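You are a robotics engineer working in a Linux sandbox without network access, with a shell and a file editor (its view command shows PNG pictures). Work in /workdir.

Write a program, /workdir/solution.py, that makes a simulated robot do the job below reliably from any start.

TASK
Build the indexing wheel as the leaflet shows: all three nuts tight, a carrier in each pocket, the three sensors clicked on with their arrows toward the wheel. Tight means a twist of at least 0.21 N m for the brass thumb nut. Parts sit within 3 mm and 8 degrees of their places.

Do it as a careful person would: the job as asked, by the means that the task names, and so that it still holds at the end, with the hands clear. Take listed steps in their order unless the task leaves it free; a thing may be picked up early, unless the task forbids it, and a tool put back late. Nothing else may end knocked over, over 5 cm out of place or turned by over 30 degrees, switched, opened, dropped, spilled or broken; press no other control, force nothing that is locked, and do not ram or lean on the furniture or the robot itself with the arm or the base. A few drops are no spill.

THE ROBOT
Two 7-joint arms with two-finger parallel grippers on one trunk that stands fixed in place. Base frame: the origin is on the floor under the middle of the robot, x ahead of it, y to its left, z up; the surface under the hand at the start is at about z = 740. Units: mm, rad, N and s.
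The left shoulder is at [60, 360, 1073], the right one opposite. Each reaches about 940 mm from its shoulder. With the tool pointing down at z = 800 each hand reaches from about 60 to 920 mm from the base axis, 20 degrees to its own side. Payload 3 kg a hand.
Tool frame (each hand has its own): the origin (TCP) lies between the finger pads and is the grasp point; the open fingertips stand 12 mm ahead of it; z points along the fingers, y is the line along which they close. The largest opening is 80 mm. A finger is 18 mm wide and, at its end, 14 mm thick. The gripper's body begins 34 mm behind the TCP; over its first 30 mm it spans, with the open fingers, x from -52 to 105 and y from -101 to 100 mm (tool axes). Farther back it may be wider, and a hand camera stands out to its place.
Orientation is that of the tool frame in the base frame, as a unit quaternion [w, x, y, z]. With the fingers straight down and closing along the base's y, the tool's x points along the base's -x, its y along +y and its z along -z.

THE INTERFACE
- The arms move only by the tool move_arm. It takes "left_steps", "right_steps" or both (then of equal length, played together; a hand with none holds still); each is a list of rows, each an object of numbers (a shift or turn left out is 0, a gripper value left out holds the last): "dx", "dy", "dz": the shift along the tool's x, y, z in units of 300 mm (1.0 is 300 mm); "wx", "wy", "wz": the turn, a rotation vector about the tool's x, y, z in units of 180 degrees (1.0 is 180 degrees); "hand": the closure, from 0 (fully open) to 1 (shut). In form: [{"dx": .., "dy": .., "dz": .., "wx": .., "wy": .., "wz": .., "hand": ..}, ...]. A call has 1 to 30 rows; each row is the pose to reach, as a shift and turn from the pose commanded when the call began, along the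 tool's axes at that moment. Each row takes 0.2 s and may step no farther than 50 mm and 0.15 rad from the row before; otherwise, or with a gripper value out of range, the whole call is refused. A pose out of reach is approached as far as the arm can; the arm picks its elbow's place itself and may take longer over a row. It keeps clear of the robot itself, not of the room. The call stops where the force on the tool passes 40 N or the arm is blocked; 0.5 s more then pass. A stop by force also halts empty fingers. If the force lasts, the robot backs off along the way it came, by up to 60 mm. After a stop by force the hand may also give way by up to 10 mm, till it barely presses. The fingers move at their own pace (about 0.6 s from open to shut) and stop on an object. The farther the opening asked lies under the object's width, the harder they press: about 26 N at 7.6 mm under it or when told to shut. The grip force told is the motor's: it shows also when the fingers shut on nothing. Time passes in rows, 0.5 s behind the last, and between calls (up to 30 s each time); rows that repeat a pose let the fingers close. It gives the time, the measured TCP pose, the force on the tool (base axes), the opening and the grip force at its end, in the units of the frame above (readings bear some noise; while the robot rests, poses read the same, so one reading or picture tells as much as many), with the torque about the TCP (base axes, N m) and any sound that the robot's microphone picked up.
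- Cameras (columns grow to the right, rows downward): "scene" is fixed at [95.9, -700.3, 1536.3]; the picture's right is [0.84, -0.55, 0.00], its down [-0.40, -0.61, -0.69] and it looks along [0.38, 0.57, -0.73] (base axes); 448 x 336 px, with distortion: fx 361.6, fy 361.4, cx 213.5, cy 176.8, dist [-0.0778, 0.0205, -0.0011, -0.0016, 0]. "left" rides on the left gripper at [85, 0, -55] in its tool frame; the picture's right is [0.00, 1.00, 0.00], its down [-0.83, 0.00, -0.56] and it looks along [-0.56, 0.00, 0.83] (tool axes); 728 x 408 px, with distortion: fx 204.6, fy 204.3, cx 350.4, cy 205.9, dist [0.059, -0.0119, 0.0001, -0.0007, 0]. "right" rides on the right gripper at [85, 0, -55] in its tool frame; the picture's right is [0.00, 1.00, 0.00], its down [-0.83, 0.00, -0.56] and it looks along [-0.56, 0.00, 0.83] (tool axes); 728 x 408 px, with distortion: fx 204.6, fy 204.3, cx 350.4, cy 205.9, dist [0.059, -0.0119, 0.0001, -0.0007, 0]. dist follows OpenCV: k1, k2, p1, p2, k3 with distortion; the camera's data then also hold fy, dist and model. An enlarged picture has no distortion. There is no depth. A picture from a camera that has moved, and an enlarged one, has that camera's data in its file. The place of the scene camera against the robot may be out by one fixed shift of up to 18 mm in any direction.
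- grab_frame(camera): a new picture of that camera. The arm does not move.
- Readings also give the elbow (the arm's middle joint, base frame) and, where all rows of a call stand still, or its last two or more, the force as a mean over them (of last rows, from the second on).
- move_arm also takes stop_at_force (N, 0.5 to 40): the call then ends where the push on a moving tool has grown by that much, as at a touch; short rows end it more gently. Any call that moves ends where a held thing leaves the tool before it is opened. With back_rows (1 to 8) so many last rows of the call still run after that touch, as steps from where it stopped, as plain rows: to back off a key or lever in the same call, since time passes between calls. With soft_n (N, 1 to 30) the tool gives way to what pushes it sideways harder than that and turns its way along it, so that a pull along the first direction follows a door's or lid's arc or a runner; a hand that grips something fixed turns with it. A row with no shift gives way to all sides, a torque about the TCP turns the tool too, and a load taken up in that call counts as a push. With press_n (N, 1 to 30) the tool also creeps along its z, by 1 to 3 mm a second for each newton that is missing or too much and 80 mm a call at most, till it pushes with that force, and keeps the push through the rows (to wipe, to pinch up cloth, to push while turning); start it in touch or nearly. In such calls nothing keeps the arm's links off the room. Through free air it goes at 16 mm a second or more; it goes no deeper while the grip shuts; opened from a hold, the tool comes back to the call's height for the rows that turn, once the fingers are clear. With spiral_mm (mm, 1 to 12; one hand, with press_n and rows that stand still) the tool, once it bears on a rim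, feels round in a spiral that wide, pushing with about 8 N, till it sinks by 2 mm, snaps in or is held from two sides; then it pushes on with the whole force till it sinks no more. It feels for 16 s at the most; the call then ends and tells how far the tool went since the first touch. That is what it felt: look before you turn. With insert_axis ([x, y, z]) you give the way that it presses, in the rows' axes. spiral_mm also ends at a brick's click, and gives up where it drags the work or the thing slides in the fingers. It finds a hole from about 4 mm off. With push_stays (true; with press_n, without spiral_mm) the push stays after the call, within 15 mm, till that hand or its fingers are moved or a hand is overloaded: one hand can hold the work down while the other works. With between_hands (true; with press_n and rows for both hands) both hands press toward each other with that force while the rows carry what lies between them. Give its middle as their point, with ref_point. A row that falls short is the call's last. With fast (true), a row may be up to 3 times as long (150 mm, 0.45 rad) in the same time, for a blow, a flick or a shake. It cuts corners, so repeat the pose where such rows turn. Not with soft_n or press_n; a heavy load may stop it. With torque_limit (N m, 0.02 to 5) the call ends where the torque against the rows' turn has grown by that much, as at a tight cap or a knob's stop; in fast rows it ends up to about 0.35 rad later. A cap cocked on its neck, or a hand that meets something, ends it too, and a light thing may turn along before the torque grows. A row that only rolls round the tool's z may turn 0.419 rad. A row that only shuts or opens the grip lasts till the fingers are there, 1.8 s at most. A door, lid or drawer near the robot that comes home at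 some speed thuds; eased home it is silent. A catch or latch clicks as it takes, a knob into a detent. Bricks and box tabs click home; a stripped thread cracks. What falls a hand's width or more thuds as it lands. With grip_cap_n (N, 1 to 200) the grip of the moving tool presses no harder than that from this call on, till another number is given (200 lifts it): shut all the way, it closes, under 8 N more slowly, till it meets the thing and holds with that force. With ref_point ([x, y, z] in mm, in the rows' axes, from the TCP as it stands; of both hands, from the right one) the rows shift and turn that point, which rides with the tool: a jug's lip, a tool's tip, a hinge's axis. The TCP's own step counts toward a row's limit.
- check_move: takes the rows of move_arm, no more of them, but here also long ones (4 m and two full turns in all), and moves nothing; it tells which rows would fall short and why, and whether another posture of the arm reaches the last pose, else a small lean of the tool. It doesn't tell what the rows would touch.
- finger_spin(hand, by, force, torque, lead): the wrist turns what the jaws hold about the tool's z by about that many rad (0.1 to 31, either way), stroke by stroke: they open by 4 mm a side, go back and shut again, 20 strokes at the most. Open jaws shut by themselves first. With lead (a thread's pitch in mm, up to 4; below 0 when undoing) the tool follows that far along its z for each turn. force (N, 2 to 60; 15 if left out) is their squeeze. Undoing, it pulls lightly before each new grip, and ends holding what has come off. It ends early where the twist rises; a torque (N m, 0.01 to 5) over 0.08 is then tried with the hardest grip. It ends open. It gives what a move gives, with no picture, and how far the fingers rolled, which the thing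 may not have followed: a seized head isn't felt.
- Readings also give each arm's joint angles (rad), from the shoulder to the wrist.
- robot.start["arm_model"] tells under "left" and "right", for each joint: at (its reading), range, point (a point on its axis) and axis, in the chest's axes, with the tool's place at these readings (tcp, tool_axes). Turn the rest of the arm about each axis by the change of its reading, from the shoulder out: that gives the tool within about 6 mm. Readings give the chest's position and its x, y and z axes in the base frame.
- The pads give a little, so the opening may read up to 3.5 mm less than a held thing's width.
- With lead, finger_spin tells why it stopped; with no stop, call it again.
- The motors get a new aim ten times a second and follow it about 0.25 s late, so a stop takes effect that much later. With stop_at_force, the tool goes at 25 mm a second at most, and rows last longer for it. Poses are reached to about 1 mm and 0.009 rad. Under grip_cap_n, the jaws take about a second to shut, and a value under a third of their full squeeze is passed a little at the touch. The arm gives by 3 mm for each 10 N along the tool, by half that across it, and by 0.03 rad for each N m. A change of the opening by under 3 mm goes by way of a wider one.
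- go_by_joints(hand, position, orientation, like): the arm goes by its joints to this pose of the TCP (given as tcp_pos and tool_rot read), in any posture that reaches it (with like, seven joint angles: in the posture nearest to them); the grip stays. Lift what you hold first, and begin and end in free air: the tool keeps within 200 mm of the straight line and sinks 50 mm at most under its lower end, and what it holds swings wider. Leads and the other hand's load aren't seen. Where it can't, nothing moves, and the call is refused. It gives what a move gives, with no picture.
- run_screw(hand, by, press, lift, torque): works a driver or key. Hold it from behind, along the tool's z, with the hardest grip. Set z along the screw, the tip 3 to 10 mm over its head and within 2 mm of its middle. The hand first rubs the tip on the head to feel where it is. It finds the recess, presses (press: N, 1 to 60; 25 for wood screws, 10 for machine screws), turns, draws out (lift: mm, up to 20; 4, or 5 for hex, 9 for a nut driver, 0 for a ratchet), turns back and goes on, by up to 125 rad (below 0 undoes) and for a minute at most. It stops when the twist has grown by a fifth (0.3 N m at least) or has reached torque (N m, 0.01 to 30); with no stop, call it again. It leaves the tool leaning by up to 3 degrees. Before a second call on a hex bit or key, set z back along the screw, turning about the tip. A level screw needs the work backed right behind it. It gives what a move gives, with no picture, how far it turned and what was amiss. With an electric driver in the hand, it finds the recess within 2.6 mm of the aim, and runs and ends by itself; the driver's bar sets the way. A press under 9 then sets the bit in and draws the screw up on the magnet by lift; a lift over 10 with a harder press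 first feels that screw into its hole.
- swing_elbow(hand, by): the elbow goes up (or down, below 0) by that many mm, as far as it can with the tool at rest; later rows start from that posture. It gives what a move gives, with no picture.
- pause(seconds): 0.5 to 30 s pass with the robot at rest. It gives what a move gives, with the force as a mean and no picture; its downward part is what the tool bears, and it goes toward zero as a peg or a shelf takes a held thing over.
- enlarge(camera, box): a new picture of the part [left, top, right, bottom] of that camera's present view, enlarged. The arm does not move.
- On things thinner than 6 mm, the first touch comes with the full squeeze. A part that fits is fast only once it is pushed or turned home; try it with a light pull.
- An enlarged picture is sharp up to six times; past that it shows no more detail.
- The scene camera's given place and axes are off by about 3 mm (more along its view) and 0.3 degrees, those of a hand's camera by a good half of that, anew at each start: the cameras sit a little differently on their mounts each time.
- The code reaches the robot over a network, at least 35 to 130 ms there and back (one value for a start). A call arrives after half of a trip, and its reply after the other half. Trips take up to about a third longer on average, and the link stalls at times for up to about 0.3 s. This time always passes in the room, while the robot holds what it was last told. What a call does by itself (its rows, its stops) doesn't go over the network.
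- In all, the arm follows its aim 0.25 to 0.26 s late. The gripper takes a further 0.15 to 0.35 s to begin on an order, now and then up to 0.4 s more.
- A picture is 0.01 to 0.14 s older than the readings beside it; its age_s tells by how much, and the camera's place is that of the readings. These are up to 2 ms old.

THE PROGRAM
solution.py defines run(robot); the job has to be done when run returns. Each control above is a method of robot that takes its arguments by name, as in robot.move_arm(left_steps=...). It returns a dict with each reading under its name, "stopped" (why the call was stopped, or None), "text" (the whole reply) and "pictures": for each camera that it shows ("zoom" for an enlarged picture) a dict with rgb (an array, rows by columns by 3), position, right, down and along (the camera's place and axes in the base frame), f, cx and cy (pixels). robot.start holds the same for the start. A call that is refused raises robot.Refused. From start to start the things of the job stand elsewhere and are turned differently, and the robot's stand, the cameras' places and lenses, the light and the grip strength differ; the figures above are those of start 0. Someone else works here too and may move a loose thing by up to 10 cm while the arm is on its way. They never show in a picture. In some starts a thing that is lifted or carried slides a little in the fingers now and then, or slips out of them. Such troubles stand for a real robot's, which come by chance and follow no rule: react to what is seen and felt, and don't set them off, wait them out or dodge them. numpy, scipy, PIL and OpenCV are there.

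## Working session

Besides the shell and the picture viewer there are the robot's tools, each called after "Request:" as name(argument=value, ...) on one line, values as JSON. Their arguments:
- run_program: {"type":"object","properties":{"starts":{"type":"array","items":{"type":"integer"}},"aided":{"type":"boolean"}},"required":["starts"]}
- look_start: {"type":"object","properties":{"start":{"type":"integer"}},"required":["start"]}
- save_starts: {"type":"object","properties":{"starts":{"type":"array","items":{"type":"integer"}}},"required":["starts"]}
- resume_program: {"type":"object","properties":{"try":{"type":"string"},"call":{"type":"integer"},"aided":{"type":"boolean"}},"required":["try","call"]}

Start 0 reads:
t: 0.0
left_tcp_pos: [514.4, 259.2, 1107.5]
left_tool_rot: [0.0, 0.0, 1.0, 0.0]
left_contact_force: [0.2, -0.7, 0.4]
left_wrist_torque: [0.0, 0.0, 0.03]
left_width: 79.8
left_finger_force: 0.1
left_joint angles: [0.117, -0.274, 0.094, 2.274, 0.028, 1.141, 0.195]
left_elbow: [50.7, 355.3, 1398.5]
right_tcp_pos: [405.5, -63.9, 1073.1]
right_tool_rot: [0.0, 0.0, 1.0, 0.0]
right_contact_force: [-0.2, -0.2, 0.1]
right_wrist_torque: [-0.03, -0.01, 0.0]
right_width: 79.8
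right_finger_force: 0.0
right_joint angles: [0.545, -0.281, 0.155, 2.368, 0.049, 1.051, 0.668]
right_elbow: [43.6, -356.1, 1398.7]
chest position: [-0.1, 0.0, 1073.0]
chest axes: [[1.0, 0.0, 0.0], [0.0, 1.0, 0.0], [0.0, 0.0, 1.0]]
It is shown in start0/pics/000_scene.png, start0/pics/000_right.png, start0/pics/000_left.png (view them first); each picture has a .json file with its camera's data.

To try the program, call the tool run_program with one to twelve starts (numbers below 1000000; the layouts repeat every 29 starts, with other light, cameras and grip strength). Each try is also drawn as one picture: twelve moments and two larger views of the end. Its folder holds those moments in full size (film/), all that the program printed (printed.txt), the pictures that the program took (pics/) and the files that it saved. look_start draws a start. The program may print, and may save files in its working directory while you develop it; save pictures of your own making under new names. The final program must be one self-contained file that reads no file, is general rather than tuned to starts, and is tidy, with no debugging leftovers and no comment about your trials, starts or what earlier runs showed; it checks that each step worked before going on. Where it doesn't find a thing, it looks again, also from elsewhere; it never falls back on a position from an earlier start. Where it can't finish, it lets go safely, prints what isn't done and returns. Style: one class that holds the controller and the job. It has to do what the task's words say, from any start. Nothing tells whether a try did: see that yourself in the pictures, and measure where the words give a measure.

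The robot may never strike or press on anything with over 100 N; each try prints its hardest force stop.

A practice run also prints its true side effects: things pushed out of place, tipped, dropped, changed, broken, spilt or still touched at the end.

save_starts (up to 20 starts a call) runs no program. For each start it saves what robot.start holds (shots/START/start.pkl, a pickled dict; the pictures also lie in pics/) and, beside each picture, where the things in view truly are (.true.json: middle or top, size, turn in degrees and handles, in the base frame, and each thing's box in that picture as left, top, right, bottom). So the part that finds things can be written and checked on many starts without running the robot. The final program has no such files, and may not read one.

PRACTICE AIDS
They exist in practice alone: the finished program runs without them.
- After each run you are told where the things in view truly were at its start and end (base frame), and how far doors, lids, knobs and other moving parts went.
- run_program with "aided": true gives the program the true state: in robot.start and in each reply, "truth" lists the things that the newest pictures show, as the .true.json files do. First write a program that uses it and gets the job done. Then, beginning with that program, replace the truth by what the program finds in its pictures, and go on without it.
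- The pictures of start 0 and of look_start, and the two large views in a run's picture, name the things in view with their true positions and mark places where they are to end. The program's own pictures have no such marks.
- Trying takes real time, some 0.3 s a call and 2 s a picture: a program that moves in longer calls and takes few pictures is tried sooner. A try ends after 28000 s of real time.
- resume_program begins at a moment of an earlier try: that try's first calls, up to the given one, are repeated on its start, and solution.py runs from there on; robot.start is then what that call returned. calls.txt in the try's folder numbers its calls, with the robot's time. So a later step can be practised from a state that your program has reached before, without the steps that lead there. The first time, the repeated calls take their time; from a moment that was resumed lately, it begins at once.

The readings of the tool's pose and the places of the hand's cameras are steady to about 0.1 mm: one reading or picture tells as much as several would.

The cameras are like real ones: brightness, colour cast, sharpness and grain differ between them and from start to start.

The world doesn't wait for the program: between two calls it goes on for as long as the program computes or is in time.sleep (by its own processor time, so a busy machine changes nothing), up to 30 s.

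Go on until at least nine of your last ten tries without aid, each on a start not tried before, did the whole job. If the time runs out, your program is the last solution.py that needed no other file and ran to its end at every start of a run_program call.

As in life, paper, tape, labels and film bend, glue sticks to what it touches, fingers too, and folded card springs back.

```bash
cd /workdir && ls -laR . | head -50 && cat start0/pics/*.json && nproc && python3 -V
```

```text
.:
total 16
drwxr-xr-x  4 agent agent 4096 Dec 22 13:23 .
drwxr-xr-x 22 root  root  4096 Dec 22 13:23 ..
drwxr-xr-x  2 agent agent 4096 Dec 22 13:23 pics
drwxr-xr-x  3 agent agent 4096 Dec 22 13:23 start0

./pics:
total 8
drwxr-xr-x 2 agent agent 4096 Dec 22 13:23 .
drwxr-xr-x 4 agent agent 4096 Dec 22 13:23 ..

./start0:
total 12
drwxr-xr-x 3 agent agent 4096 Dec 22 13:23 .
drwxr-xr-x 4 agent agent 4096 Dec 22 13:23 ..
drwxr-xr-x 2 agent agent 4096 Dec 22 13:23 pics

./start0/pics:
total 932
drwxr-xr-x 2 agent agent   4096 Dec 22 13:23 .
drwxr-xr-x 3 agent agent   4096 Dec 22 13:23 ..
-rw-r--r-- 1 agent agent    269 Jan  1  1970 000_left.json
-rw-r--r-- 1 agent agent 349507 Jan  1  1970 000_left.png
-rw-r--r-- 1 agent agent    271 Jan  1  1970 000_right.json
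-rw-r--r-- 1 agent agent 356055 Jan  1  1970 000_right.png
-rw-r--r-- 1 agent agent    276 Jan  1  1970 000_scene.json
-rw-r--r-- 1 agent agent 221346 Jan  1  1970 000_scene.png
{"position": [428.7, 259.3, 1162.4], "right": [0.0008, 1.0, 0.0], "down": [0.8264, -0.0007, 0.5632], "along": [0.5632, -0.0004, -0.8264], "f": 204.6, "cx": 350.4, "cy": 205.9, "fy": 204.3, "dist": [0.059, -0.0119, 0.0001, -0.0007, 0], "model": "radial", "age_s": 0.023}{"position": [321.7, -64.0, 1128.5], "right": [0.0003, 1.0, -0.0003], "down": [0.8264, -0.0001, 0.563], "along": [0.563, -0.0004, -0.8264], "f": 204.6, "cx": 350.4, "cy": 205.9, "fy": 204.3, "dist": [0.059, -0.0119, 0.0001, -0.0007, 0], "model": "radial", "age_s": 0.024}{"position": [95.9, -700.3, 1536.3], "right": [0.8351, -0.5501, 0.0], "down": [-0.3998, -0.6069, -0.6868], "along": [0.3778, 0.5736, -0.7268], "f": 361.6, "cx": 213.5, "cy": 176.8, "fy": 361.4, "dist": [-0.0778, 0.0205, -0.0011, -0.0016, 0], "model": "radial", "age_s": 0.051}2
Python 3.13.15
```

View /workdir/start0/pics/000_scene.png

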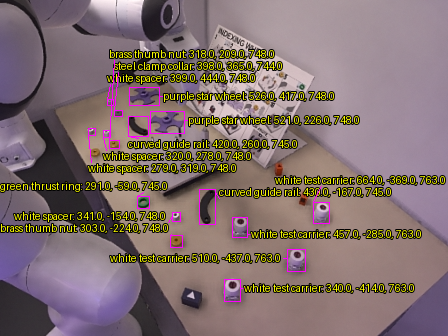

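View /workdir/start0/pics/000_right.png

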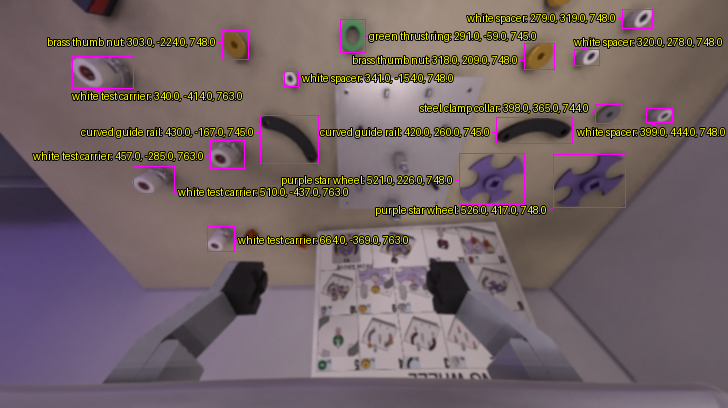

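View /workdir/start0/pics/000_left.png

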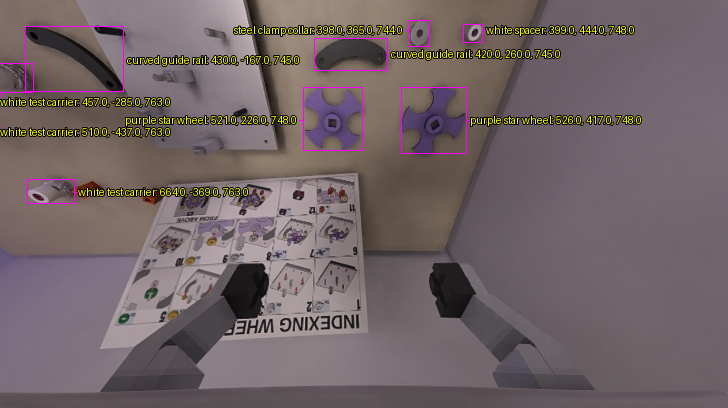

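Request:
save_starts(starts=[0,1,2,3,4,5,6,7,8,9,10,11,12,13,14])

```text
shots/0: start.pkl, pics/000_scene.true.json, pics/000_right.true.json, pics/000_left.true.json
shots/1: start.pkl, pics/000_scene.true.json, pics/000_right.true.json, pics/000_left.true.json
shots/2: start.pkl, pics/000_scene.true.json, pics/000_right.true.json, pics/000_left.true.json
shots/3: start.pkl, pics/000_scene.true.json, pics/000_right.true.json, pics/000_left.true.json
shots/4: start.pkl, pics/000_scene.true.json, pics/000_right.true.json, pics/000_left.true.json
shots/5: start.pkl, pics/000_scene.true.json, pics/000_right.true.json, pics/000_left.true.json
shots/6: start.pkl, pics/000_scene.true.json, pics/000_right.true.json, pics/000_left.true.json
shots/7: start.pkl, pics/000_scene.true.json, pics/000_right.true.json, pics/000_left.true.json
shots/8: start.pkl, pics/000_scene.true.json, pics/000_right.true.json, pics/000_left.true.json
shots/9: start.pkl, pics/000_scene.true.json, pics/000_right.true.json, pics/000_left.true.json
shots/10: start.pkl, pics/000_scene.true.json, pics/000_right.true.json, pics/000_left.true.json
shots/11: start.pkl, pics/000_scene.true.json, pics/000_right.true.json, pics/000_left.true.json
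shots/12: start.pkl, pics/000_scene.true.json, pics/000_right.true.json, pics/000_left.true.json
shots/13: start.pkl, pics/000_scene.true.json, pics/000_right.true.json, pics/000_left.true.json
shots/14: start.pkl, pics/000_scene.true.json, pics/000_right.true.json, pics/000_left.true.json
```

Request:
look_start(start=1)

```text
t: 0.0
left_tcp_pos: [617.6, 307.4, 1110.2]
left_tool_rot: [0.0, 0.0, 1.0, 0.0]
left_contact_force: [0.1, -0.6, -0.1]
left_wrist_torque: [0.01, 0.0, 0.0]
left_width: 80.1
left_finger_force: 0.0
left_joint angles: [0.099, 0.01, -0.005, 1.955, 0.0, 1.178, 0.094]
left_elbow: [145.9, 353.5, 1390.5]
right_tcp_pos: [533.4, -209.9, 1076.4]
right_tool_rot: [0.0, 0.0, 1.0, 0.0]
right_contact_force: [0.1, -0.4, -0.5]
right_wrist_torque: [-0.03, 0.04, 0.01]
right_width: 80.0
right_finger_force: 0.1
right_joint angles: [0.215, -0.154, 0.089, 2.232, 0.016, 1.063, 0.295]
right_elbow: [91.9, -346.5, 1396.5]
chest position: [-0.1, -0.0, 1073.0]
chest axes: [[1.0, -0.0002, 0.0], [0.0002, 1.0, 0.0], [0.0, 0.0, 1.0]]
pictures: runs/002_start1/pics/000_scene.png, runs/002_start1/pics/000_right.png, runs/002_start1/pics/000_left.png
```

```bash
cd /workdir && ls -R shots/0 runs; cat shots/0/pics/000_scene.true.json; echo; cat shots/0/pics/000_right.true.json; echo; python3 -c "
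import pickle
d=pickle.load(open('shots/0/start.pkl','rb'))
for k,v in d.items():
    if k=='pictures':
        for c,p in v.items(): print(c,{a:(b.shape if a=='rgb' else b) for a,b in p.items()})
    else: print(k,v)
"
```

```text
runs:
002_start1

runs/002_start1:
pics

runs/002_start1/pics:
000_left.json
000_left.png
000_right.json
000_right.png
000_scene.json
000_scene.png

shots/0:
pics
start.pkl

shots/0/pics:
000_left.json
000_left.png
000_left.true.json
000_right.json
000_right.png
000_right.true.json
000_scene.json
000_scene.png
000_scene.true.json
{"time_s": 0.0, "things": [{"name": "white spacer", "centre": [320.0, 278.0, 748.0], "size": [18.0, 18.0, 16.0], "yaw": 74.0, "tilt": 0, "foot_top_z": [740.0, 756.0], "box": [103, 130, 110, 137]}, {"name": "white spacer", "centre": [399.0, 444.0, 748.0], "size": [18.0, 18.0, 16.0], "yaw": 84.0, "tilt": 0, "foot_top_z": [740.0, 756.0], "box": [107, 99, 113, 105]}, {"name": "white spacer", "centre": [341.0, -154.0, 748.0], "size": [18.0, 18.0, 16.0], "yaw": 139.0, "tilt": 0, "foot_top_z": [740.0, 756.0], "box": [172, 212, 180, 221]}, {"name": "white spacer", "centre": [279.0, 319.0, 748.0], "size": [18.0, 18.0, 16.0], "yaw": 119.0, "tilt": 0, "foot_top_z": [740.0, 756.0], "box": [88, 128, 95, 135]}, {"name": "curved guide rail", "centre": [430.0, -167.0, 745.0], "size": [37.0, 115.0, 10.0], "yaw": 139.0, "tilt": 0, "foot_top_z": [740.0, 750.0], "box": [199, 189, 215, 224]}, {"name": "curved guide rail", "centre": [420.0, 260.0, 745.0], "size": [37.0, 115.0, 10.0], "yaw": -176.0, "tilt": 0, "foot_top_z": [740.0, 750.0], "box": [128, 116, 148, 136]}, {"name": "green thrust ring", "centre": [291.0, -59.0, 745.0], "size": [34.0, 34.0, 10.0], "yaw": 26.0, "tilt": 0, "foot_top_z": [740.0, 750.0], "box": [137, 196, 149, 208]},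 {"name": "purple star wheel", "centre": [521.0, 226.0, 748.0], "size": [108.0, 108.0, 17.0], "yaw": 175.0, "tilt": 0, "foot_top_z": [740.0, 757.0], "box": [150, 111, 184, 133]}, {"name": "purple star wheel", "centre": [526.0, 417.0, 748.0], "size": [108.0, 108.0, 17.0], "yaw": 37.0, "tilt": 0, "foot_top_z": [740.0, 757.0], "box": [129, 87, 159, 105]}, {"name": "steel clamp collar", "centre": [398.0, 365.0, 744.0], "size": [28.0, 28.0, 8.0], "yaw": -117.0, "tilt": 0, "foot_top_z": [740.0, 748.0], "box": [114, 110, 122, 116]}, {"name": "white test carrier", "centre": [457.0, -285.0, 763.0], "size": [38.0, 38.0, 46.0], "yaw": 7.0, "tilt": 0, "foot_top_z": [740.0, 786.0], "box": [232, 217, 247, 237]}, {"name": "white test carrier", "centre": [340.0, -414.0, 763.0], "size": [38.0, 38.0, 46.0], "yaw": -157.0, "tilt": 0, "foot_top_z": [740.0, 786.0], "box": [224, 279, 240, 301]}, {"name": "white test carrier", "centre": [664.0, -369.0, 763.0], "size": [38.0, 38.0, 46.0], "yaw": -152.0, "tilt": 0, "foot_top_z": [740.0, 786.0], "box": [313, 202, 329, 223]}, {"name": "white test carrier", "centre": [510.0, -437.0, 763.0], "size": [38.0, 38.0, 46.0], "yaw": -42.0, "tilt": 0, "foot_top_z": [740.0, 786.0], "box": [287, 249, 305, 271]}, {"name": "brass thumb nut", "centre": [303.0, -224.0, 748.0], "size": [30.0, 30.0, 16.0], "yaw": -178.0, "tilt": 0, "foot_top_z": [740.0, 756.0], "box": [170, 235, 182, 247]}, {"name": "brass thumb nut", "centre": [318.0, 209.0, 748.0], "size": [30.0, 30.0, 16.0], "yaw": -79.0, "tilt": 0, "foot_top_z": [740.0, 756.0], "box": [109, 140, 119, 148]}]}
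{"time_s": 0.0, "things": [{"name": "white spacer", "centre": [320.0, 278.0, 748.0], "size": [18.0, 18.0, 16.0], "yaw": 74.0, "tilt": 0, "foot_top_z": [740.0, 756.0], "box": [574, 49, 599, 65]}, {"name": "white spacer", "centre": [399.0, 444.0, 748.0], "size": [18.0, 18.0, 16.0], "yaw": 84.0, "tilt": 0, "foot_top_z": [740.0, 756.0], "box": [646, 108, 672, 122]}, {"name": "white spacer", "centre": [341.0, -154.0, 748.0], "size": [18.0, 18.0, 16.0], "yaw": 139.0, "tilt": 0, "foot_top_z": [740.0, 756.0], "box": [284, 71, 298, 86]}, {"name": "white spacer", "centre": [279.0, 319.0, 748.0], "size": [18.0, 18.0, 16.0], "yaw": 119.0, "tilt": 0, "foot_top_z": [740.0, 756.0], "box": [622, 9, 652, 28]}, {"name": "curved guide rail", "centre": [430.0, -167.0, 745.0], "size": [37.0, 115.0, 10.0], "yaw": 139.0, "tilt": 0, "foot_top_z": [740.0, 750.0], "box": [260, 115, 318, 163]}, {"name": "curved guide rail", "centre": [420.0, 260.0, 745.0], "size": [37.0, 115.0, 10.0], "yaw": -176.0, "tilt": 0, "foot_top_z": [740.0, 750.0], "box": [496, 117, 572, 143]}, {"name": "green thrust ring", "centre": [291.0, -59.0, 745.0], "size": [34.0, 34.0, 10.0], "yaw": 26.0, "tilt": 0, "foot_top_z": [740.0, 750.0], "box": [340, 19, 365, 52]}, {"name": "purple star wheel", "centre": [521.0, 226.0, 748.0], "size": [108.0, 108.0, 17.0], "yaw": 175.0, "tilt": 0, "foot_top_z": [740.0, 757.0], "box": [459, 153, 524, 204]}, {"name": "purple star wheel", "centre": [526.0, 417.0, 748.0], "size": [108.0, 108.0, 17.0], "yaw": 37.0, "tilt": 0, "foot_top_z": [740.0, 757.0], "box": [553, 154, 625, 207]}, {"name": "steel clamp collar", "centre": [398.0, 365.0, 744.0], "size": [28.0, 28.0, 8.0], "yaw": -117.0, "tilt": 0, "foot_top_z": [740.0, 748.0], "box": [595, 104, 621, 123]}, {"name": "white test carrier", "centre":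 [457.0, -285.0, 763.0], "size": [38.0, 38.0, 46.0], "yaw": 7.0, "tilt": 0, "foot_top_z": [740.0, 786.0], "box": [210, 140, 244, 168]}, {"name": "white test carrier", "centre": [340.0, -414.0, 763.0], "size": [38.0, 38.0, 46.0], "yaw": -157.0, "tilt": 0, "foot_top_z": [740.0, 786.0], "box": [72, 56, 133, 88]}, {"name": "white test carrier", "centre": [664.0, -369.0, 763.0], "size": [38.0, 38.0, 46.0], "yaw": -152.0, "tilt": 0, "foot_top_z": [740.0, 786.0], "box": [207, 226, 234, 251]}, {"name": "white test carrier", "centre": [510.0, -437.0, 763.0], "size": [38.0, 38.0, 46.0], "yaw": -42.0, "tilt": 0, "foot_top_z": [740.0, 786.0], "box": [133, 166, 174, 193]}, {"name": "brass thumb nut", "centre": [303.0, -224.0, 748.0], "size": [30.0, 30.0, 16.0], "yaw": -178.0, "tilt": 0, "foot_top_z": [740.0, 756.0], "box": [222, 30, 248, 59]}, {"name": "brass thumb nut", "centre": [318.0, 209.0, 748.0], "size": [30.0, 30.0, 16.0], "yaw": -79.0, "tilt": 0, "foot_top_z": [740.0, 756.0], "box": [524, 43, 554, 69]}]}
stopped None
text t: 0.0
left_tcp_pos: [514.4, 259.2, 1107.5]
left_tool_rot: [0.0, 0.0, 1.0, 0.0]
left_contact_force: [0.2, -0.7, 0.4]
left_wrist_torque: [0.0, 0.0, 0.03]
left_width: 79.8
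left_finger_force: 0.1
left_joint angles: [0.117, -0.274, 0.094, 2.274, 0.028, 1.141, 0.195]
left_elbow: [50.7, 355.3, 1398.5]
right_tcp_pos: [405.5, -63.9, 1073.1]
right_tool_rot: [0.0, 0.0, 1.0, 0.0]
right_contact_force: [-0.2, -0.2, 0.1]
right_wrist_torque: [-0.03, -0.01, 0.0]
right_width: 79.8
right_finger_force: 0.0
right_joint angles: [0.545, -0.281, 0.155, 2.368, 0.049, 1.051, 0.668]
right_elbow: [43.6, -356.1, 1398.7]
chest position: [-0.1, 0.0, 1073.0]
chest axes: [[1.0, 0.0, 0.0], [0.0, 1.0, 0.0], [0.0, 0.0, 1.0]]
t 0.0
left_tcp_pos [514.4, 259.2, 1107.5]
left_tool_rot [0.0, 0.0, 1.0, 0.0]
left_contact_force [0.2, -0.7, 0.4]
left_wrist_torque [0.0, 0.0, 0.03]
left_width 79.8
left_finger_force 0.1
left_joint angles [0.117, -0.274, 0.094, 2.274, 0.028, 1.141, 0.195]
left_elbow [50.7, 355.3, 1398.5]
right_tcp_pos [405.5, -63.9, 1073.1]
right_tool_rot [0.0, 0.0, 1.0, 0.0]
right_contact_force [-0.2, -0.2, 0.1]
right_wrist_torque [-0.03, -0.01, 0.0]
right_width 79.8
right_finger_force 0.0
right_joint angles [0.545, -0.281, 0.155, 2.368, 0.049, 1.051, 0.668]
right_elbow [43.6, -356.1, 1398.7]
chest position [-0.1, 0.0, 1073.0]
chest axes [[1.0, 0.0, 0.0], [0.0, 1.0, 0.0], [0.0, 0.0, 1.0]]
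scene {'position': array([  95.9, -700.3, 1536.3]), 'right': array([ 0.8351, -0.5501,  0.    ]), 'down': array([-0.3998, -0.6069, -0.6868]), 'along': array([ 0.3778,  0.5736, -0.7268]), 'f': 361.6, 'cx': 213.5, 'cy': 176.8, 'fy': 361.4, 'dist': array([-0.0778,  0.0205, -0.0011, -0.0016,  0.    ]), 'model': 'radial', 'age_s': 0.051, 'rgb': (336, 448, 3)}
right {'position': array([ 321.7,  -64. , 1128.5]), 'right': array([ 3.e-04,  1.e+00, -3.e-04]), 'down': array([ 8.264e-01, -1.000e-04,  5.630e-01]), 'along': array([ 5.630e-01, -4.000e-04, -8.264e-01]), 'f': 204.6, 'cx': 350.4, 'cy': 205.9, 'fy': 204.3, 'dist': array([ 0.059 , -0.0119,  0.0001, -0.0007,  0.    ]), 'model': 'radial', 'age_s': 0.024, 'rgb': (408, 728, 3)}
left {'position': array([ 428.7,  259.3, 1162.4]), 'right': array([8.e-04, 1.e+00, 0.e+00]), 'down': array([ 8.264e-01, -7.000e-04,  5.632e-01]), 'along': array([ 5.632e-01, -4.000e-04, -8.264e-01]), 'f': 204.6, 'cx': 350.4, 'cy': 205.9, 'fy': 204.3, 'dist': array([ 0.059 , -0.0119,  0.0001, -0.0007,  0.    ]), 'model': 'radial', 'age_s': 0.023, 'rgb': (408, 728, 3)}
arm_model {'left': {'at': [0.11624, -0.27454, 0.09477, 2.27416, 0.02827, 1.14092, 0.19565], 'range': [[-2.86234, 2.86234], [-1.72788, 1.72788], [-2.86234, 2.86234], [0.10472, 3.03687], [-2.86234, 2.86234], [-0.57596, 3.12414], [-3.64774, 2.07694]], 'point': [[60.0, 360.0, 0.0], [60.0, 360.0, 0.0], [-25.1, 369.9, 304.2], [52.6, 353.0, 326.4], [428.2, 276.2, 241.4], [428.2, 276.2, 241.4], [514.5, 259.1, 134.4]], 'axis': [[0.0, 0.0, -1.0], [0.1159, 0.9933, 0.0], [0.2692, -0.0314, -0.9626], [0.2058, 0.9783, 0.0256], [-0.8917, 0.1767, 0.4167], [0.1944, 0.9809, 0.0], [0.0001, 0.0, 1.0]], 'slides': [False, False, False, False, False, False, False], 'tcp': [514.5, 259.1, 34.4], 'tool_axes': [[-1.0, -0.0001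, 0.0001], [-0.0001, 1.0, 0.0], [-0.0001, 0.0, -1.0]]}, 'right': {'at': [0.54367, -0.28117, 0.15568, 2.36859, 0.04957, 1.05156, 0.66881], 'range': [[-2.86234, 2.86234], [-1.72788, 1.72788], [-2.86234, 2.86234], [0.10472, 3.03687], [-2.86234, 2.86234], [-0.57596, 3.12414], [-3.64774, 2.07694]], 'point': [[60.0, -360.0, 0.0], [60.0, -360.0, 0.0], [-15.0, -405.4, 303.6], [45.3, -353.9, 326.2], [336.4, -118.6, 207.1], [336.4, -118.6, 207.1], [405.5, -64.1, 100.1]], 'axis': [[0.0, 0.0, 1.0], [-0.5173, 0.8558, 0.0], [-0.2375, -0.1436, 0.9607], [-0.6386, 0.7683, -0.043], [0.6811, 0.5383, -0.4963], [-0.62, 0.7846, 0.0], [-0.0001, 0.0, -1.0]], 'slides': [False, False, False, False, False, False, False], 'tcp': [405.5, -64.1, 0.1], 'tool_axes': [[-1.0, 0.0, 0.0001], [0.0, 1.0, 0.0], [-0.0001, 0.0, -1.0]]}}
```

View /workdir/runs/002_start1/pics/000_scene.png

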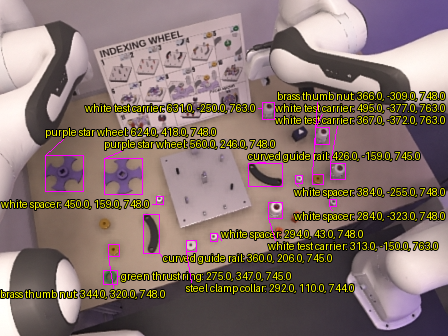

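Request:
save_starts(starts=[15,16,17,18,19,20,21,22,23,24,25,26,27,28])

```text
shots/15: start.pkl, pics/000_scene.true.json, pics/000_right.true.json, pics/000_left.true.json
shots/16: start.pkl, pics/000_scene.true.json, pics/000_right.true.json, pics/000_left.true.json
shots/17: start.pkl, pics/000_scene.true.json, pics/000_right.true.json, pics/000_left.true.json
shots/18: start.pkl, pics/000_scene.true.json, pics/000_right.true.json, pics/000_left.true.json
shots/19: start.pkl, pics/000_scene.true.json, pics/000_right.true.json, pics/000_left.true.json
shots/20: start.pkl, pics/000_scene.true.json, pics/000_right.true.json, pics/000_left.true.json
shots/21: start.pkl, pics/000_scene.true.json, pics/000_right.true.json, pics/000_left.true.json
shots/22: start.pkl, pics/000_scene.true.json, pics/000_right.true.json, pics/000_left.true.json
shots/23: start.pkl, pics/000_scene.true.json, pics/000_right.true.json, pics/000_left.true.json
shots/24: start.pkl, pics/000_scene.true.json, pics/000_right.true.json, pics/000_left.true.json
shots/25: start.pkl, pics/000_scene.true.json, pics/000_right.true.json, pics/000_left.true.json
shots/26: start.pkl, pics/000_scene.true.json, pics/000_right.true.json, pics/000_left.true.json
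shots/27: start.pkl, pics/000_scene.true.json, pics/000_right.true.json, pics/000_left.true.json
shots/28: start.pkl, pics/000_scene.true.json, pics/000_right.true.json, pics/000_left.true.json
```

```bash
mkdir -p /workdir/dev /workdir/v && cd /workdir && cat > dev/mont.py <<'E'
import pickle,numpy as np,cv2
ims=[]
for s in range(29):
    d=pickle.load(open(f'shots/{s}/start.pkl','rb'))
    p=d['pictures']['scene']
    im=p['rgb'][:,:,::-1].copy()
    cv2.putText(im,str(s),(5,20),0,0.7,(0,255,255),2)
    ims.append(im)
    print(s,im.shape,p['position'],p['along'],p['f'],d['left_tcp_pos'],d['right_tcp_pos'],d['chest position'],d['pictures']['left']['f'],d['pictures']['left']['dist'],d['pictures']['left']['rgb'].shape, d['left_tool_rot'])
ims.append(ims[0]*0)
for k in range(3):
    sub=(ims[k*12:k*12+12]+[ims[0]*0]*12)[:12]
    cv2.imwrite(f'v/m{k}.png',np.vstack([np.hstack(sub[i*4:i*4+4]) for i in range(3)]))
E
python3 dev/mont.py
```

```text
0 (336, 448, 3) [  95.9 -700.3 1536.3] [ 0.3778  0.5736 -0.7268] 361.6 [514.4, 259.2, 1107.5] [405.5, -63.9, 1073.1] [-0.1, 0.0, 1073.0] 204.6 [ 0.059  -0.0119  0.0001 -0.0007  0.    ] (408, 728, 3) [0.0, 0.0, 1.0, 0.0]
1 (336, 448, 3) [  47.2  116.4 1805.7] [ 0.3642 -0.1169 -0.924 ] 377.7 [617.6, 307.4, 1110.2] [533.4, -209.9, 1076.4] [-0.1, -0.0, 1073.0] 204.6 [ 0.059  -0.0119  0.0001 -0.0007  0.    ] (408, 728, 3) [0.0, 0.0, 1.0, 0.0]
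2 (336, 448, 3) [  70.7  -78.4 1851.4] [ 0.2734  0.0845 -0.9582] 436.1 [544.6, 185.6, 1050.0] [566.5, -230.2, 1048.4] [0.0, -0.1, 1073.0] 204.6 [ 0.059  -0.0119  0.0001 -0.0007  0.    ] (408, 728, 3) [0.0, 0.0, 1.0, 0.0]
3 (336, 448, 3) [  44.3   33.  1808.4] [ 0.3926 -0.0366 -0.919 ] 376.9 [584.2, 310.9, 1136.5] [515.7, -265.4, 1057.2] [0.1, 0.2, 1073.0] 204.6 [ 0.059  -0.0119  0.0001 -0.0007  0.    ] (408, 728, 3) [0.0, 0.001, 1.0, -0.001]
4 (336, 448, 3) [  67.9 -663.2 1535.2] [ 0.4215  0.5657 -0.7087] 427.9 [603.7, 276.2, 1107.4] [578.0, -178.7, 1045.8] [-0.0, 0.0, 1072.9] 204.6 [ 0.059  -0.0119  0.0001 -0.0007  0.    ] (408, 728, 3) [0.0, 0.0, 1.0, 0.0]
5 (336, 448, 3) [ 114.4  -64.5 1794.5] [ 0.3049  0.1122 -0.9458] 381.5 [602.8, 259.8, 1132.4] [606.9, -229.3, 1052.5] [-0.2, 0.1, 1072.9] 204.6 [ 0.059  -0.0119  0.0001 -0.0007  0.    ] (408, 728, 3) [0.0, 0.0, 1.0, 0.0]
6 (336, 448, 3) [ 159.9 -108.1 1805. ] [ 0.2792  0.1141 -0.9534] 426.6 [569.1, 253.2, 1072.2] [618.2, -322.6, 1055.4] [0.1, 0.0, 1072.8] 204.6 [ 0.059  -0.0119  0.0001 -0.0007  0.    ] (408, 728, 3) [0.0, 0.0, 1.0, 0.0]
7 (336, 448, 3) [ 144.9  -77.8 1853.7] [ 0.2974  0.103  -0.9492] 387.1 [592.8, 196.8, 1124.1] [586.3, -282.1, 1070.0] [-0.0, -0.1, 1072.9] 204.6 [ 0.059  -0.0119  0.0001 -0.0007  0.    ] (408, 728, 3) [0.0, 0.0, 1.0, 0.0]
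8 (336, 448, 3) [ 106.8 -672.2 1520. ] [ 0.388   0.6211 -0.681 ] 396.8 [486.1, 289.6, 1130.0] [574.9, -189.8, 1092.5] [0.1, -0.0, 1073.1] 204.6 [ 0.059  -0.0119  0.0001 -0.0007  0.    ] (408, 728, 3) [0.0, 0.0, 1.0, 0.0]
9 (336, 448, 3) [ 151.6 -674.8 1566.4] [ 0.3624  0.5746 -0.7338] 431.7 [460.3, 272.8, 1054.4] [628.4, -152.1, 1036.2] [0.1, 0.1, 1072.9] 204.6 [ 0.059  -0.0119  0.0001 -0.0007  0.    ] (408, 728, 3) [0.0, 0.0, 1.0, 0.0]
10 (336, 448, 3) [ 114.6   45.5 1779.1] [ 0.3326  0.0344 -0.9424] 403.8 [520.1, 234.6, 1100.6] [513.5, -207.9, 1101.8] [-0.1, 0.1, 1072.9] 204.6 [ 0.059  -0.0119  0.0001 -0.0007  0.    ] (408, 728, 3) [0.0, 0.0, 1.0, 0.0]
11 (336, 448, 3) [ 204.8 -797.5 1393.8] [ 0.244   0.7642 -0.597 ] 339.5 [496.5, 144.1, 1057.3] [494.8, -244.9, 1122.1] [0.1, -0.3, 1072.9] 204.6 [ 0.059  -0.0119  0.0001 -0.0007  0.    ] (408, 728, 3) [0.0, 0.0, 1.0, 0.0]
12 (336, 448, 3) [ -12.7   97.8 2153.1] [ 0.3607 -0.0475 -0.9315] 436.1 [470.1, 302.3, 1103.0] [660.5, -180.4, 1045.0] [0.0, 0.1, 1072.9] 204.6 [ 0.059  -0.0119  0.0001 -0.0007  0.    ] (408, 728, 3) [0.0, 0.0, 1.0, 0.0]
13 (336, 448, 3) [ 126.7 -734.1 1481.2] [ 0.3256  0.6627 -0.6744] 340.2 [499.0, 253.2, 1057.7] [628.5, -168.3, 1058.5] [0.1, -0.1, 1072.9] 204.6 [ 0.059  -0.0119  0.0001 -0.0007  0.    ] (408, 728, 3) [0.0, 0.0, 1.0, 0.0]
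14 (336, 448, 3) [  -18.4 -1122.7  1302.3] [ 0.475   0.8167 -0.3277] 436.1 [529.9, 249.6, 1065.1] [629.5, -263.3, 1084.0] [0.1, -0.1, 1073.0] 204.6 [ 0.059  -0.0119  0.0001 -0.0007  0.    ] (408, 728, 3) [0.0, 0.0, 1.0, 0.0]
15 (336, 448, 3) [ 272.5 -741.  1452.1] [ 0.2604  0.7096 -0.6547] 381.0 [586.7, 204.4, 1120.9] [577.1, -228.5, 1051.4] [-0.0, 0.2, 1072.9] 204.6 [ 0.059  -0.0119  0.0001 -0.0007  0.    ] (408, 728, 3) [0.0, 0.0, 1.0, 0.0]
16 (336, 448, 3) [ 265.7 -807.  1408.7] [ 0.24    0.7624 -0.601 ] 318.8 [555.3, 410.6, 1085.1] [538.6, -145.2, 1088.7] [-0.1, -0.0, 1073.1] 204.6 [ 0.059  -0.0119  0.0001 -0.0007  0.    ] (408, 728, 3) [0.0, 0.0, 1.0, 0.0]
17 (336, 448, 3) [ -83.4   11.7 1487.8] [ 0.557   0.0807 -0.8266] 214.0 [488.7, 223.7, 1132.5] [563.2, -235.3, 1087.7] [0.0, -0.0, 1072.9] 204.6 [ 0.059  -0.0119  0.0001 -0.0007  0.    ] (408, 728, 3) [0.0, 0.0, 1.0, 0.0]
18 (336, 448, 3) [ 213.1 -780.9 2001.8] [ 0.2606  0.5027 -0.8242] 436.1 [630.6, 158.1, 1076.9] [517.3, -317.2, 1044.4] [0.0, 0.1, 1073.1] 204.6 [ 0.059  -0.0119  0.0001 -0.0007  0.    ] (408, 728, 3) [0.0, 0.0, 1.0, 0.0]
19 (336, 448, 3) [ 206.6 -897.  1170.2] [ 0.2865  0.8882 -0.3592] 359.9 [542.1, 214.9, 1098.0] [483.4, -287.2, 1134.2] [-0.0, -0.1, 1073.2] 204.6 [ 0.059  -0.0119  0.0001 -0.0007  0.    ] (408, 728, 3) [0.0, 0.0, 1.0, 0.0]
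20 (336, 448, 3) [ 116.7   70.1 1876.4] [ 0.3223  0.0025 -0.9466] 426.8 [474.9, 332.4, 1038.8] [663.0, -73.1, 1115.9] [-0.0, 0.1, 1073.0] 204.6 [ 0.059  -0.0119  0.0001 -0.0007  0.    ] (408, 728, 3) [0.0, 0.0, 1.0, 0.0]
21 (336, 448, 3) [ -25.5 -639.7 1472.8] [ 0.5452  0.5703 -0.6144] 423.3 [556.8, 255.1, 1078.0] [490.9, -181.5, 1089.8] [0.1, 0.0, 1072.9] 204.6 [ 0.059  -0.0119  0.0001 -0.0007  0.    ] (408, 728, 3) [0.0, 0.0, 1.0, 0.0]
22 (336, 448, 3) [ 192.9 -638.6 1602.8] [ 0.361   0.5861 -0.7254] 333.5 [576.4, 321.2, 1114.4] [460.6, -228.5, 1100.9] [0.0, -0.1, 1073.0] 204.6 [ 0.059  -0.0119  0.0001 -0.0007  0.    ] (408, 728, 3) [0.0, 0.0, 1.0, 0.0]
23 (336, 448, 3) [ 331.3 -702.  1627. ] [ 0.1189  0.636  -0.7625] 308.8 [536.5, 244.0, 1032.4] [551.6, -152.6, 1063.1] [0.0, -0.0, 1072.9] 204.6 [ 0.059  -0.0119  0.0001 -0.0007  0.    ] (408, 728, 3) [0.0, 0.0, 1.0, 0.0]
24 (336, 448, 3) [ -32.3   55.3 1842.7] [ 0.3442 -0.0355 -0.9382] 403.9 [541.2, 261.8, 1041.7] [509.8, -164.1, 1118.6] [-0.1, -0.0, 1073.0] 204.6 [ 0.059  -0.0119  0.0001 -0.0007  0.    ] (408, 728, 3) [0.0, 0.0, 1.0, 0.0]
25 (336, 448, 3) [ 209.1   13.  1844.1] [ 0.2075  0.0216 -0.978 ] 357.0 [469.6, 358.1, 1032.0] [597.6, -165.6, 1041.4] [-0.2, -0.3, 1073.0] 204.6 [ 0.059  -0.0119  0.0001 -0.0007  0.    ] (408, 728, 3) [0.0, 0.0, 1.0, 0.0]
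26 (336, 448, 3) [  21.8 -716.6 1396.8] [ 0.4978  0.6659 -0.5556] 395.3 [488.6, 355.5, 1116.4] [666.6, -149.2, 1085.2] [-0.0, 0.2, 1073.0] 204.6 [ 0.059  -0.0119  0.0001 -0.0007  0.    ] (408, 728, 3) [0.0, 0.0, 1.0, 0.0]
27 (336, 448, 3) [  60.4 -685.3 1435.4] [ 0.4751  0.6571 -0.5852] 382.3 [466.8, 271.3, 1078.1] [580.0, -146.7, 1103.5] [0.1, -0.0, 1072.9] 204.6 [ 0.059  -0.0119  0.0001 -0.0007  0.    ] (408, 728, 3) [0.0, 0.0, 1.0, 0.0]
28 (336, 448, 3) [  12.6 -701.8 1488.9] [ 0.4338  0.6097 -0.6634] 340.8 [532.5, 140.4, 1117.8] [557.9, -326.4, 1114.9] [-0.1, 0.1, 1073.1] 204.6 [ 0.059  -0.0119  0.0001 -0.0007  0.    ] (408, 728, 3) [0.0, 0.0, 1.0, 0.0]
```

View /workdir/v/m0.png

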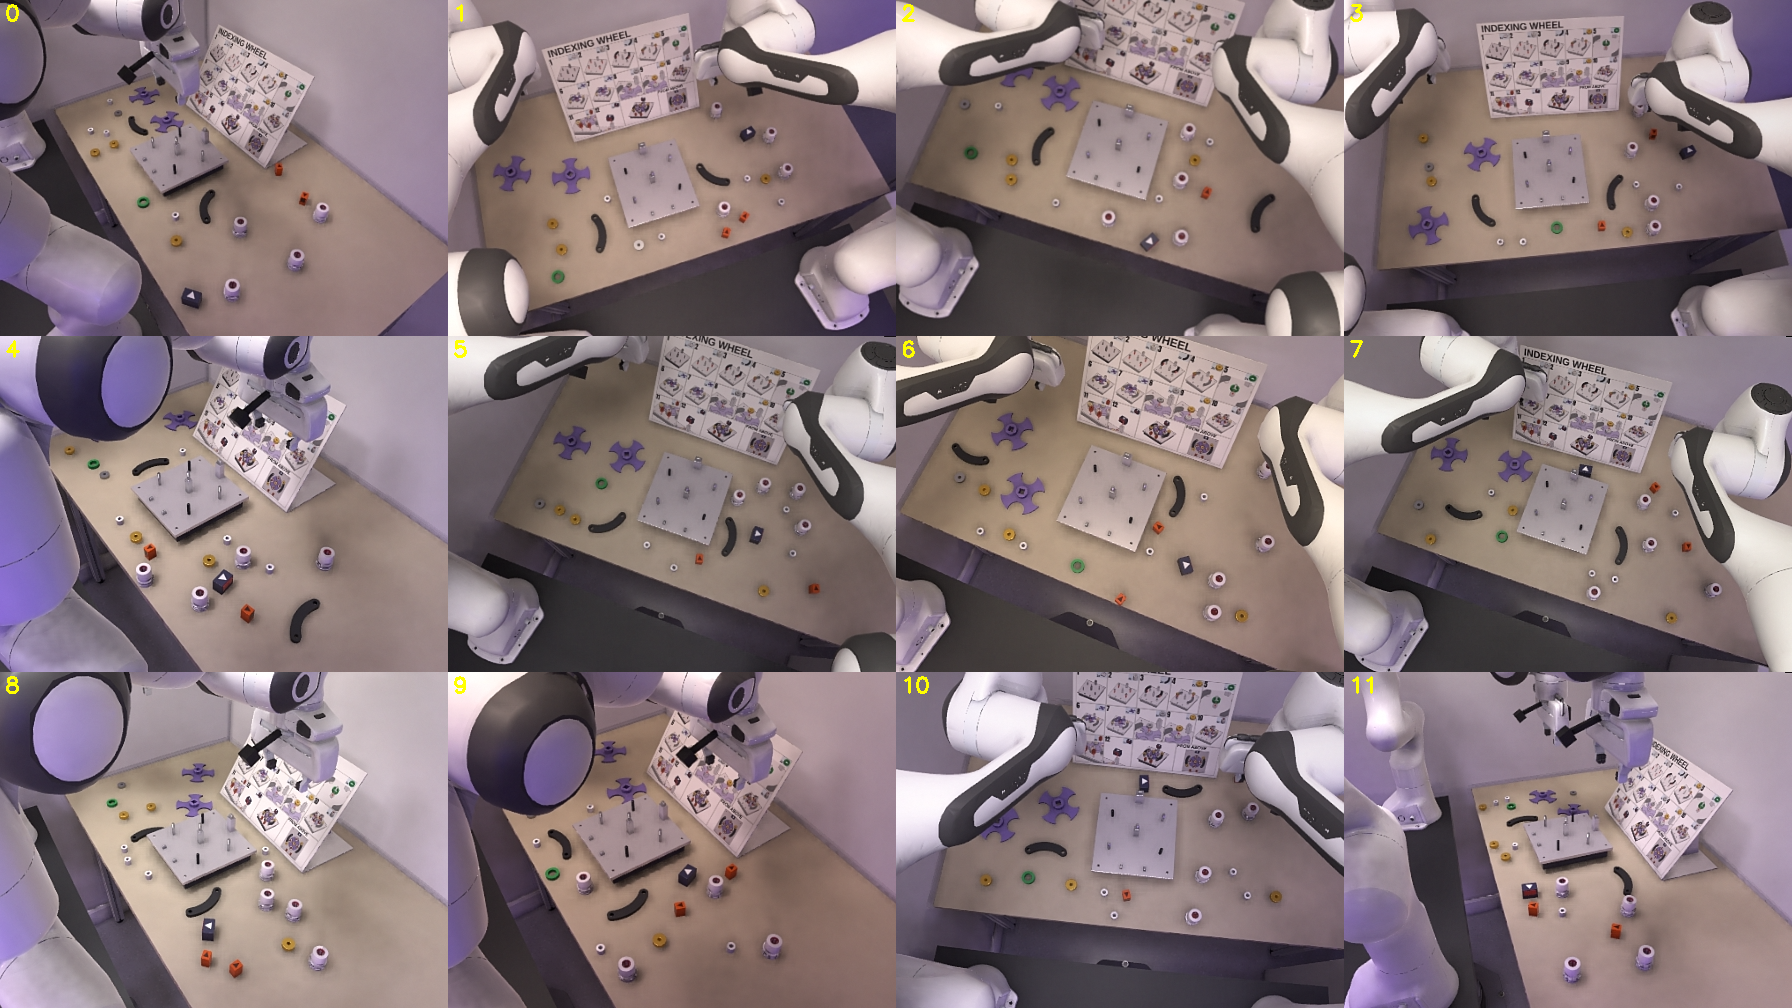

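View /workdir/v/m1.png

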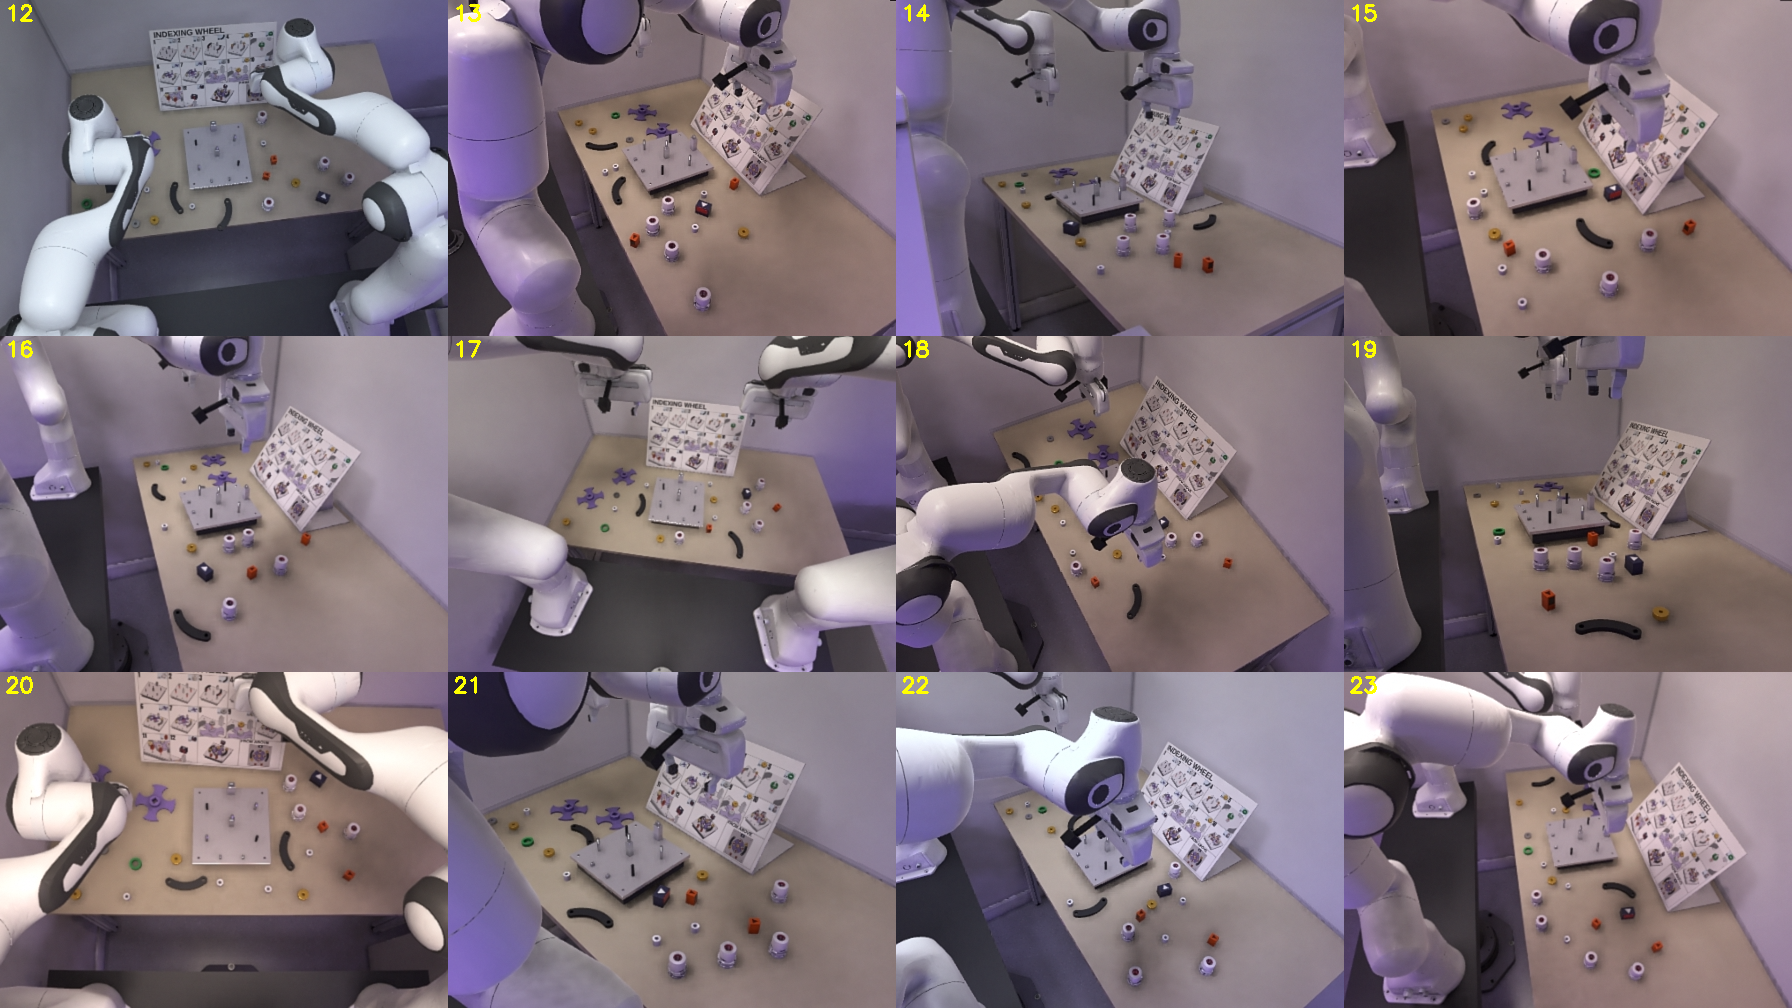

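```bash
cd /workdir && cat > solution.py <<'E'
import numpy as np, cv2
def run(robot):
    print(robot.start.get('truth'))
    for box in ([90,10,180,78],[165,10,255,78],[100,60,190,128],[170,55,260,123],[110,85,200,153],[155,135,255,235]):
        r=robot.enlarge(camera='scene',box=box)
        print(r['text'], r['pictures']['zoom']['rgb'].shape)
E
```

```text
(no output)
```

Request:
run_program(starts=[1], aided=true)

```text
start 1: the program ran to its end; ended at 1 s after 6 calls; force stops 0; side effects: none; picture: runs/004_start1/film.png
truly, at the start (base frame, mm): white spacer middle [384.0, -255.0, 748.0], turned -2.0 degrees; white spacer middle [294.0, 43.0, 748.0], turned -69.0 degrees; white spacer middle [284.0, -323.0, 748.0], turned 62.0 degrees; white spacer middle [450.0, 159.0, 748.0], turned -112.0 degrees; curved guide rail middle [426.0, -159.0, 745.0], turned 130.0 degrees; curved guide rail middle [360.0, 206.0, 745.0], turned -96.0 degrees; green thrust ring middle [275.0, 347.0, 745.0], turned 69.0 degrees; purple star wheel middle [560.0, 246.0, 748.0], turned 127.0 degrees; purple star wheel middle [624.0, 418.0, 748.0], turned -164.0 degrees; steel clamp collar middle [292.0, 110.0, 744.0], turned -56.0 degrees; white test carrier middle [313.0, -150.0, 763.0], turned -179.0 degrees; white test carrier middle [367.0, -372.0, 763.0], turned 164.0 degrees; white test carrier middle [495.0, -377.0, 763.0], turned 102.0 degrees; white test carrier middle [631.0, -250.0, 763.0], turned -94.0 degrees; brass thumb nut middle [366.0, -309.0, 748.0], turned 116.0 degrees; brass thumb nut middle [344.0, 320.0, 748.0], turned 90.0 degrees
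truly, at the end (base frame, mm): white spacer middle [384.0, -255.0, 748.0], turned -2.0 degrees; white spacer middle [294.0, 43.0, 748.0], turned -69.0 degrees; white spacer middle [284.0, -323.0, 748.0], turned 62.0 degrees; white spacer middle [450.0, 159.0, 748.0], turned -112.0 degrees; curved guide rail middle [426.0, -159.0, 745.0], turned 130.0 degrees; curved guide rail middle [360.0, 206.0, 745.0], turned -96.0 degrees; green thrust ring middle [275.0, 347.0, 745.0], turned 69.0 degrees; purple star wheel middle [560.0, 246.0, 748.0], turned 127.0 degrees; purple star wheel middle [624.0, 418.0, 748.0], turned -164.0 degrees; steel clamp collar middle [292.0, 110.0, 744.0], turned -56.0 degrees; white test carrier middle [313.0, -150.0, 763.0], turned -179.0 degrees; white test carrier middle [367.0, -372.0, 763.0], turned 164.0 degrees; white test carrier middle [495.0, -377.0, 763.0], turned 102.0 degrees; white test carrier middle [631.0, -250.0, 763.0], turned -94.0 degrees; brass thumb nut middle [366.0, -309.0, 748.0], turned 116.0 degrees; brass thumb nut middle [344.0, 320.0, 748.0], turned 90.0 degrees
': [18.0, 18.0, 16.0], 'yaw': -69.0, 'tilt': 0, 'foot_top_z': [740.0, 756.0]}, {'name': 'white spacer', 'centre': [284.0, -323.0, 748.0], 'size': [18.0, 18.0, 16.0], 'yaw': 62.0, 'tilt': 0, 'foot_top_z': [740.0, 756.0]}, {'name': 'white spacer', 'centre': [450.0, 159.0, 748.0], 'size': [18.0, 18.0, 16.0], 'yaw': -112.0, 'tilt': 0, 'foot_top_z': [740.0, 756.0]}, {'name': 'curved guide rail', 'centre': [426.0, -159.0, 745.0], 'size': [37.0, 115.0, 10.0], 'yaw': 130.0, 'tilt': 0, 'foot_top_z': [740.0, 750.0]}, {'name': 'curved guide rail', 'centre': [360.0, 206.0, 745.0], 'size': [37.0, 115.0, 10.0], 'yaw': -96.0, 'tilt': 0, 'foot_top_z': [740.0, 750.0]},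 {'name': 'green thrust ring', 'centre': [275.0, 347.0, 745.0], 'size': [34.0, 34.0, 10.0], 'yaw': 69.0, 'tilt': 0, 'foot_top_z': [740.0, 750.0]}, {'name': 'purple star wheel', 'centre': [560.0, 246.0, 748.0], 'size': [108.0, 108.0, 17.0], 'yaw': 127.0, 'tilt': 0, 'foot_top_z': [740.0, 757.0]}, {'name': 'purple star wheel', 'centre': [624.0, 418.0, 748.0], 'size': [108.0, 108.0, 17.0], 'yaw': -164.0, 'tilt': 0, 'foot_top_z': [740.0, 757.0]}, {'name': 'steel clamp collar', 'centre': [292.0, 110.0, 744.0], 'size': [28.0, 28.0, 8.0], 'yaw': -56.0, 'tilt': 0, 'foot_top_z': [740.0, 748.0]}, {'name': 'white test carrier', 'centre': [313.0, -150.0, 763.0], 'size': [38.0, 38.0, 46.0], 'yaw': -179.0, 'tilt': 0, 'foot_top_z': [740.0, 786.0]}, {'name': 'white test carrier', 'centre': [367.0, -372.0, 763.0], 'size': [38.0, 38.0, 46.0], 'yaw': 164.0, 'tilt': 0, 'foot_top_z': [740.0, 786.0]}, {'name': 'white test carrier', 'centre': [495.0, -377.0, 763.0], 'size': [38.0, 38.0, 46.0], 'yaw': 102.0, 'tilt': 0, 'foot_top_z': [740.0, 786.0]}, {'name': 'white test carrier', 'centre': [631.0, -250.0, 763.0], 'size': [38.0, 38.0, 46.0], 'yaw': -94.0, 'tilt': 0, 'foot_top_z': [740.0, 786.0]}, {'name': 'brass thumb nut', 'centre': [366.0, -309.0, 748.0], 'size': [30.0, 30.0, 16.0], 'yaw': 116.0, 'tilt': 0, 'foot_top_z': [740.0, 756.0]}, {'name': 'brass thumb nut', 'centre': [344.0, 320.0, 748.0], 'size': [30.0, 30.0, 16.0], 'yaw': 90.0, 'tilt': 0, 'foot_top_z': [740.0, 756.0]}]
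4.69 times; it has an f, cx and cy of its own (333, 448, 3)
4.75 times; it has an f, cx and cy of its own (333, 448, 3)
4.80 times; it has an f, cx and cy of its own (333, 448, 3)
4.82 times; it has an f, cx and cy of its own (333, 448, 3)
4.83 times; it has an f, cx and cy of its own (333, 448, 3)
3.32 times; it has an f, cx and cy of its own (333, 448, 3)
```

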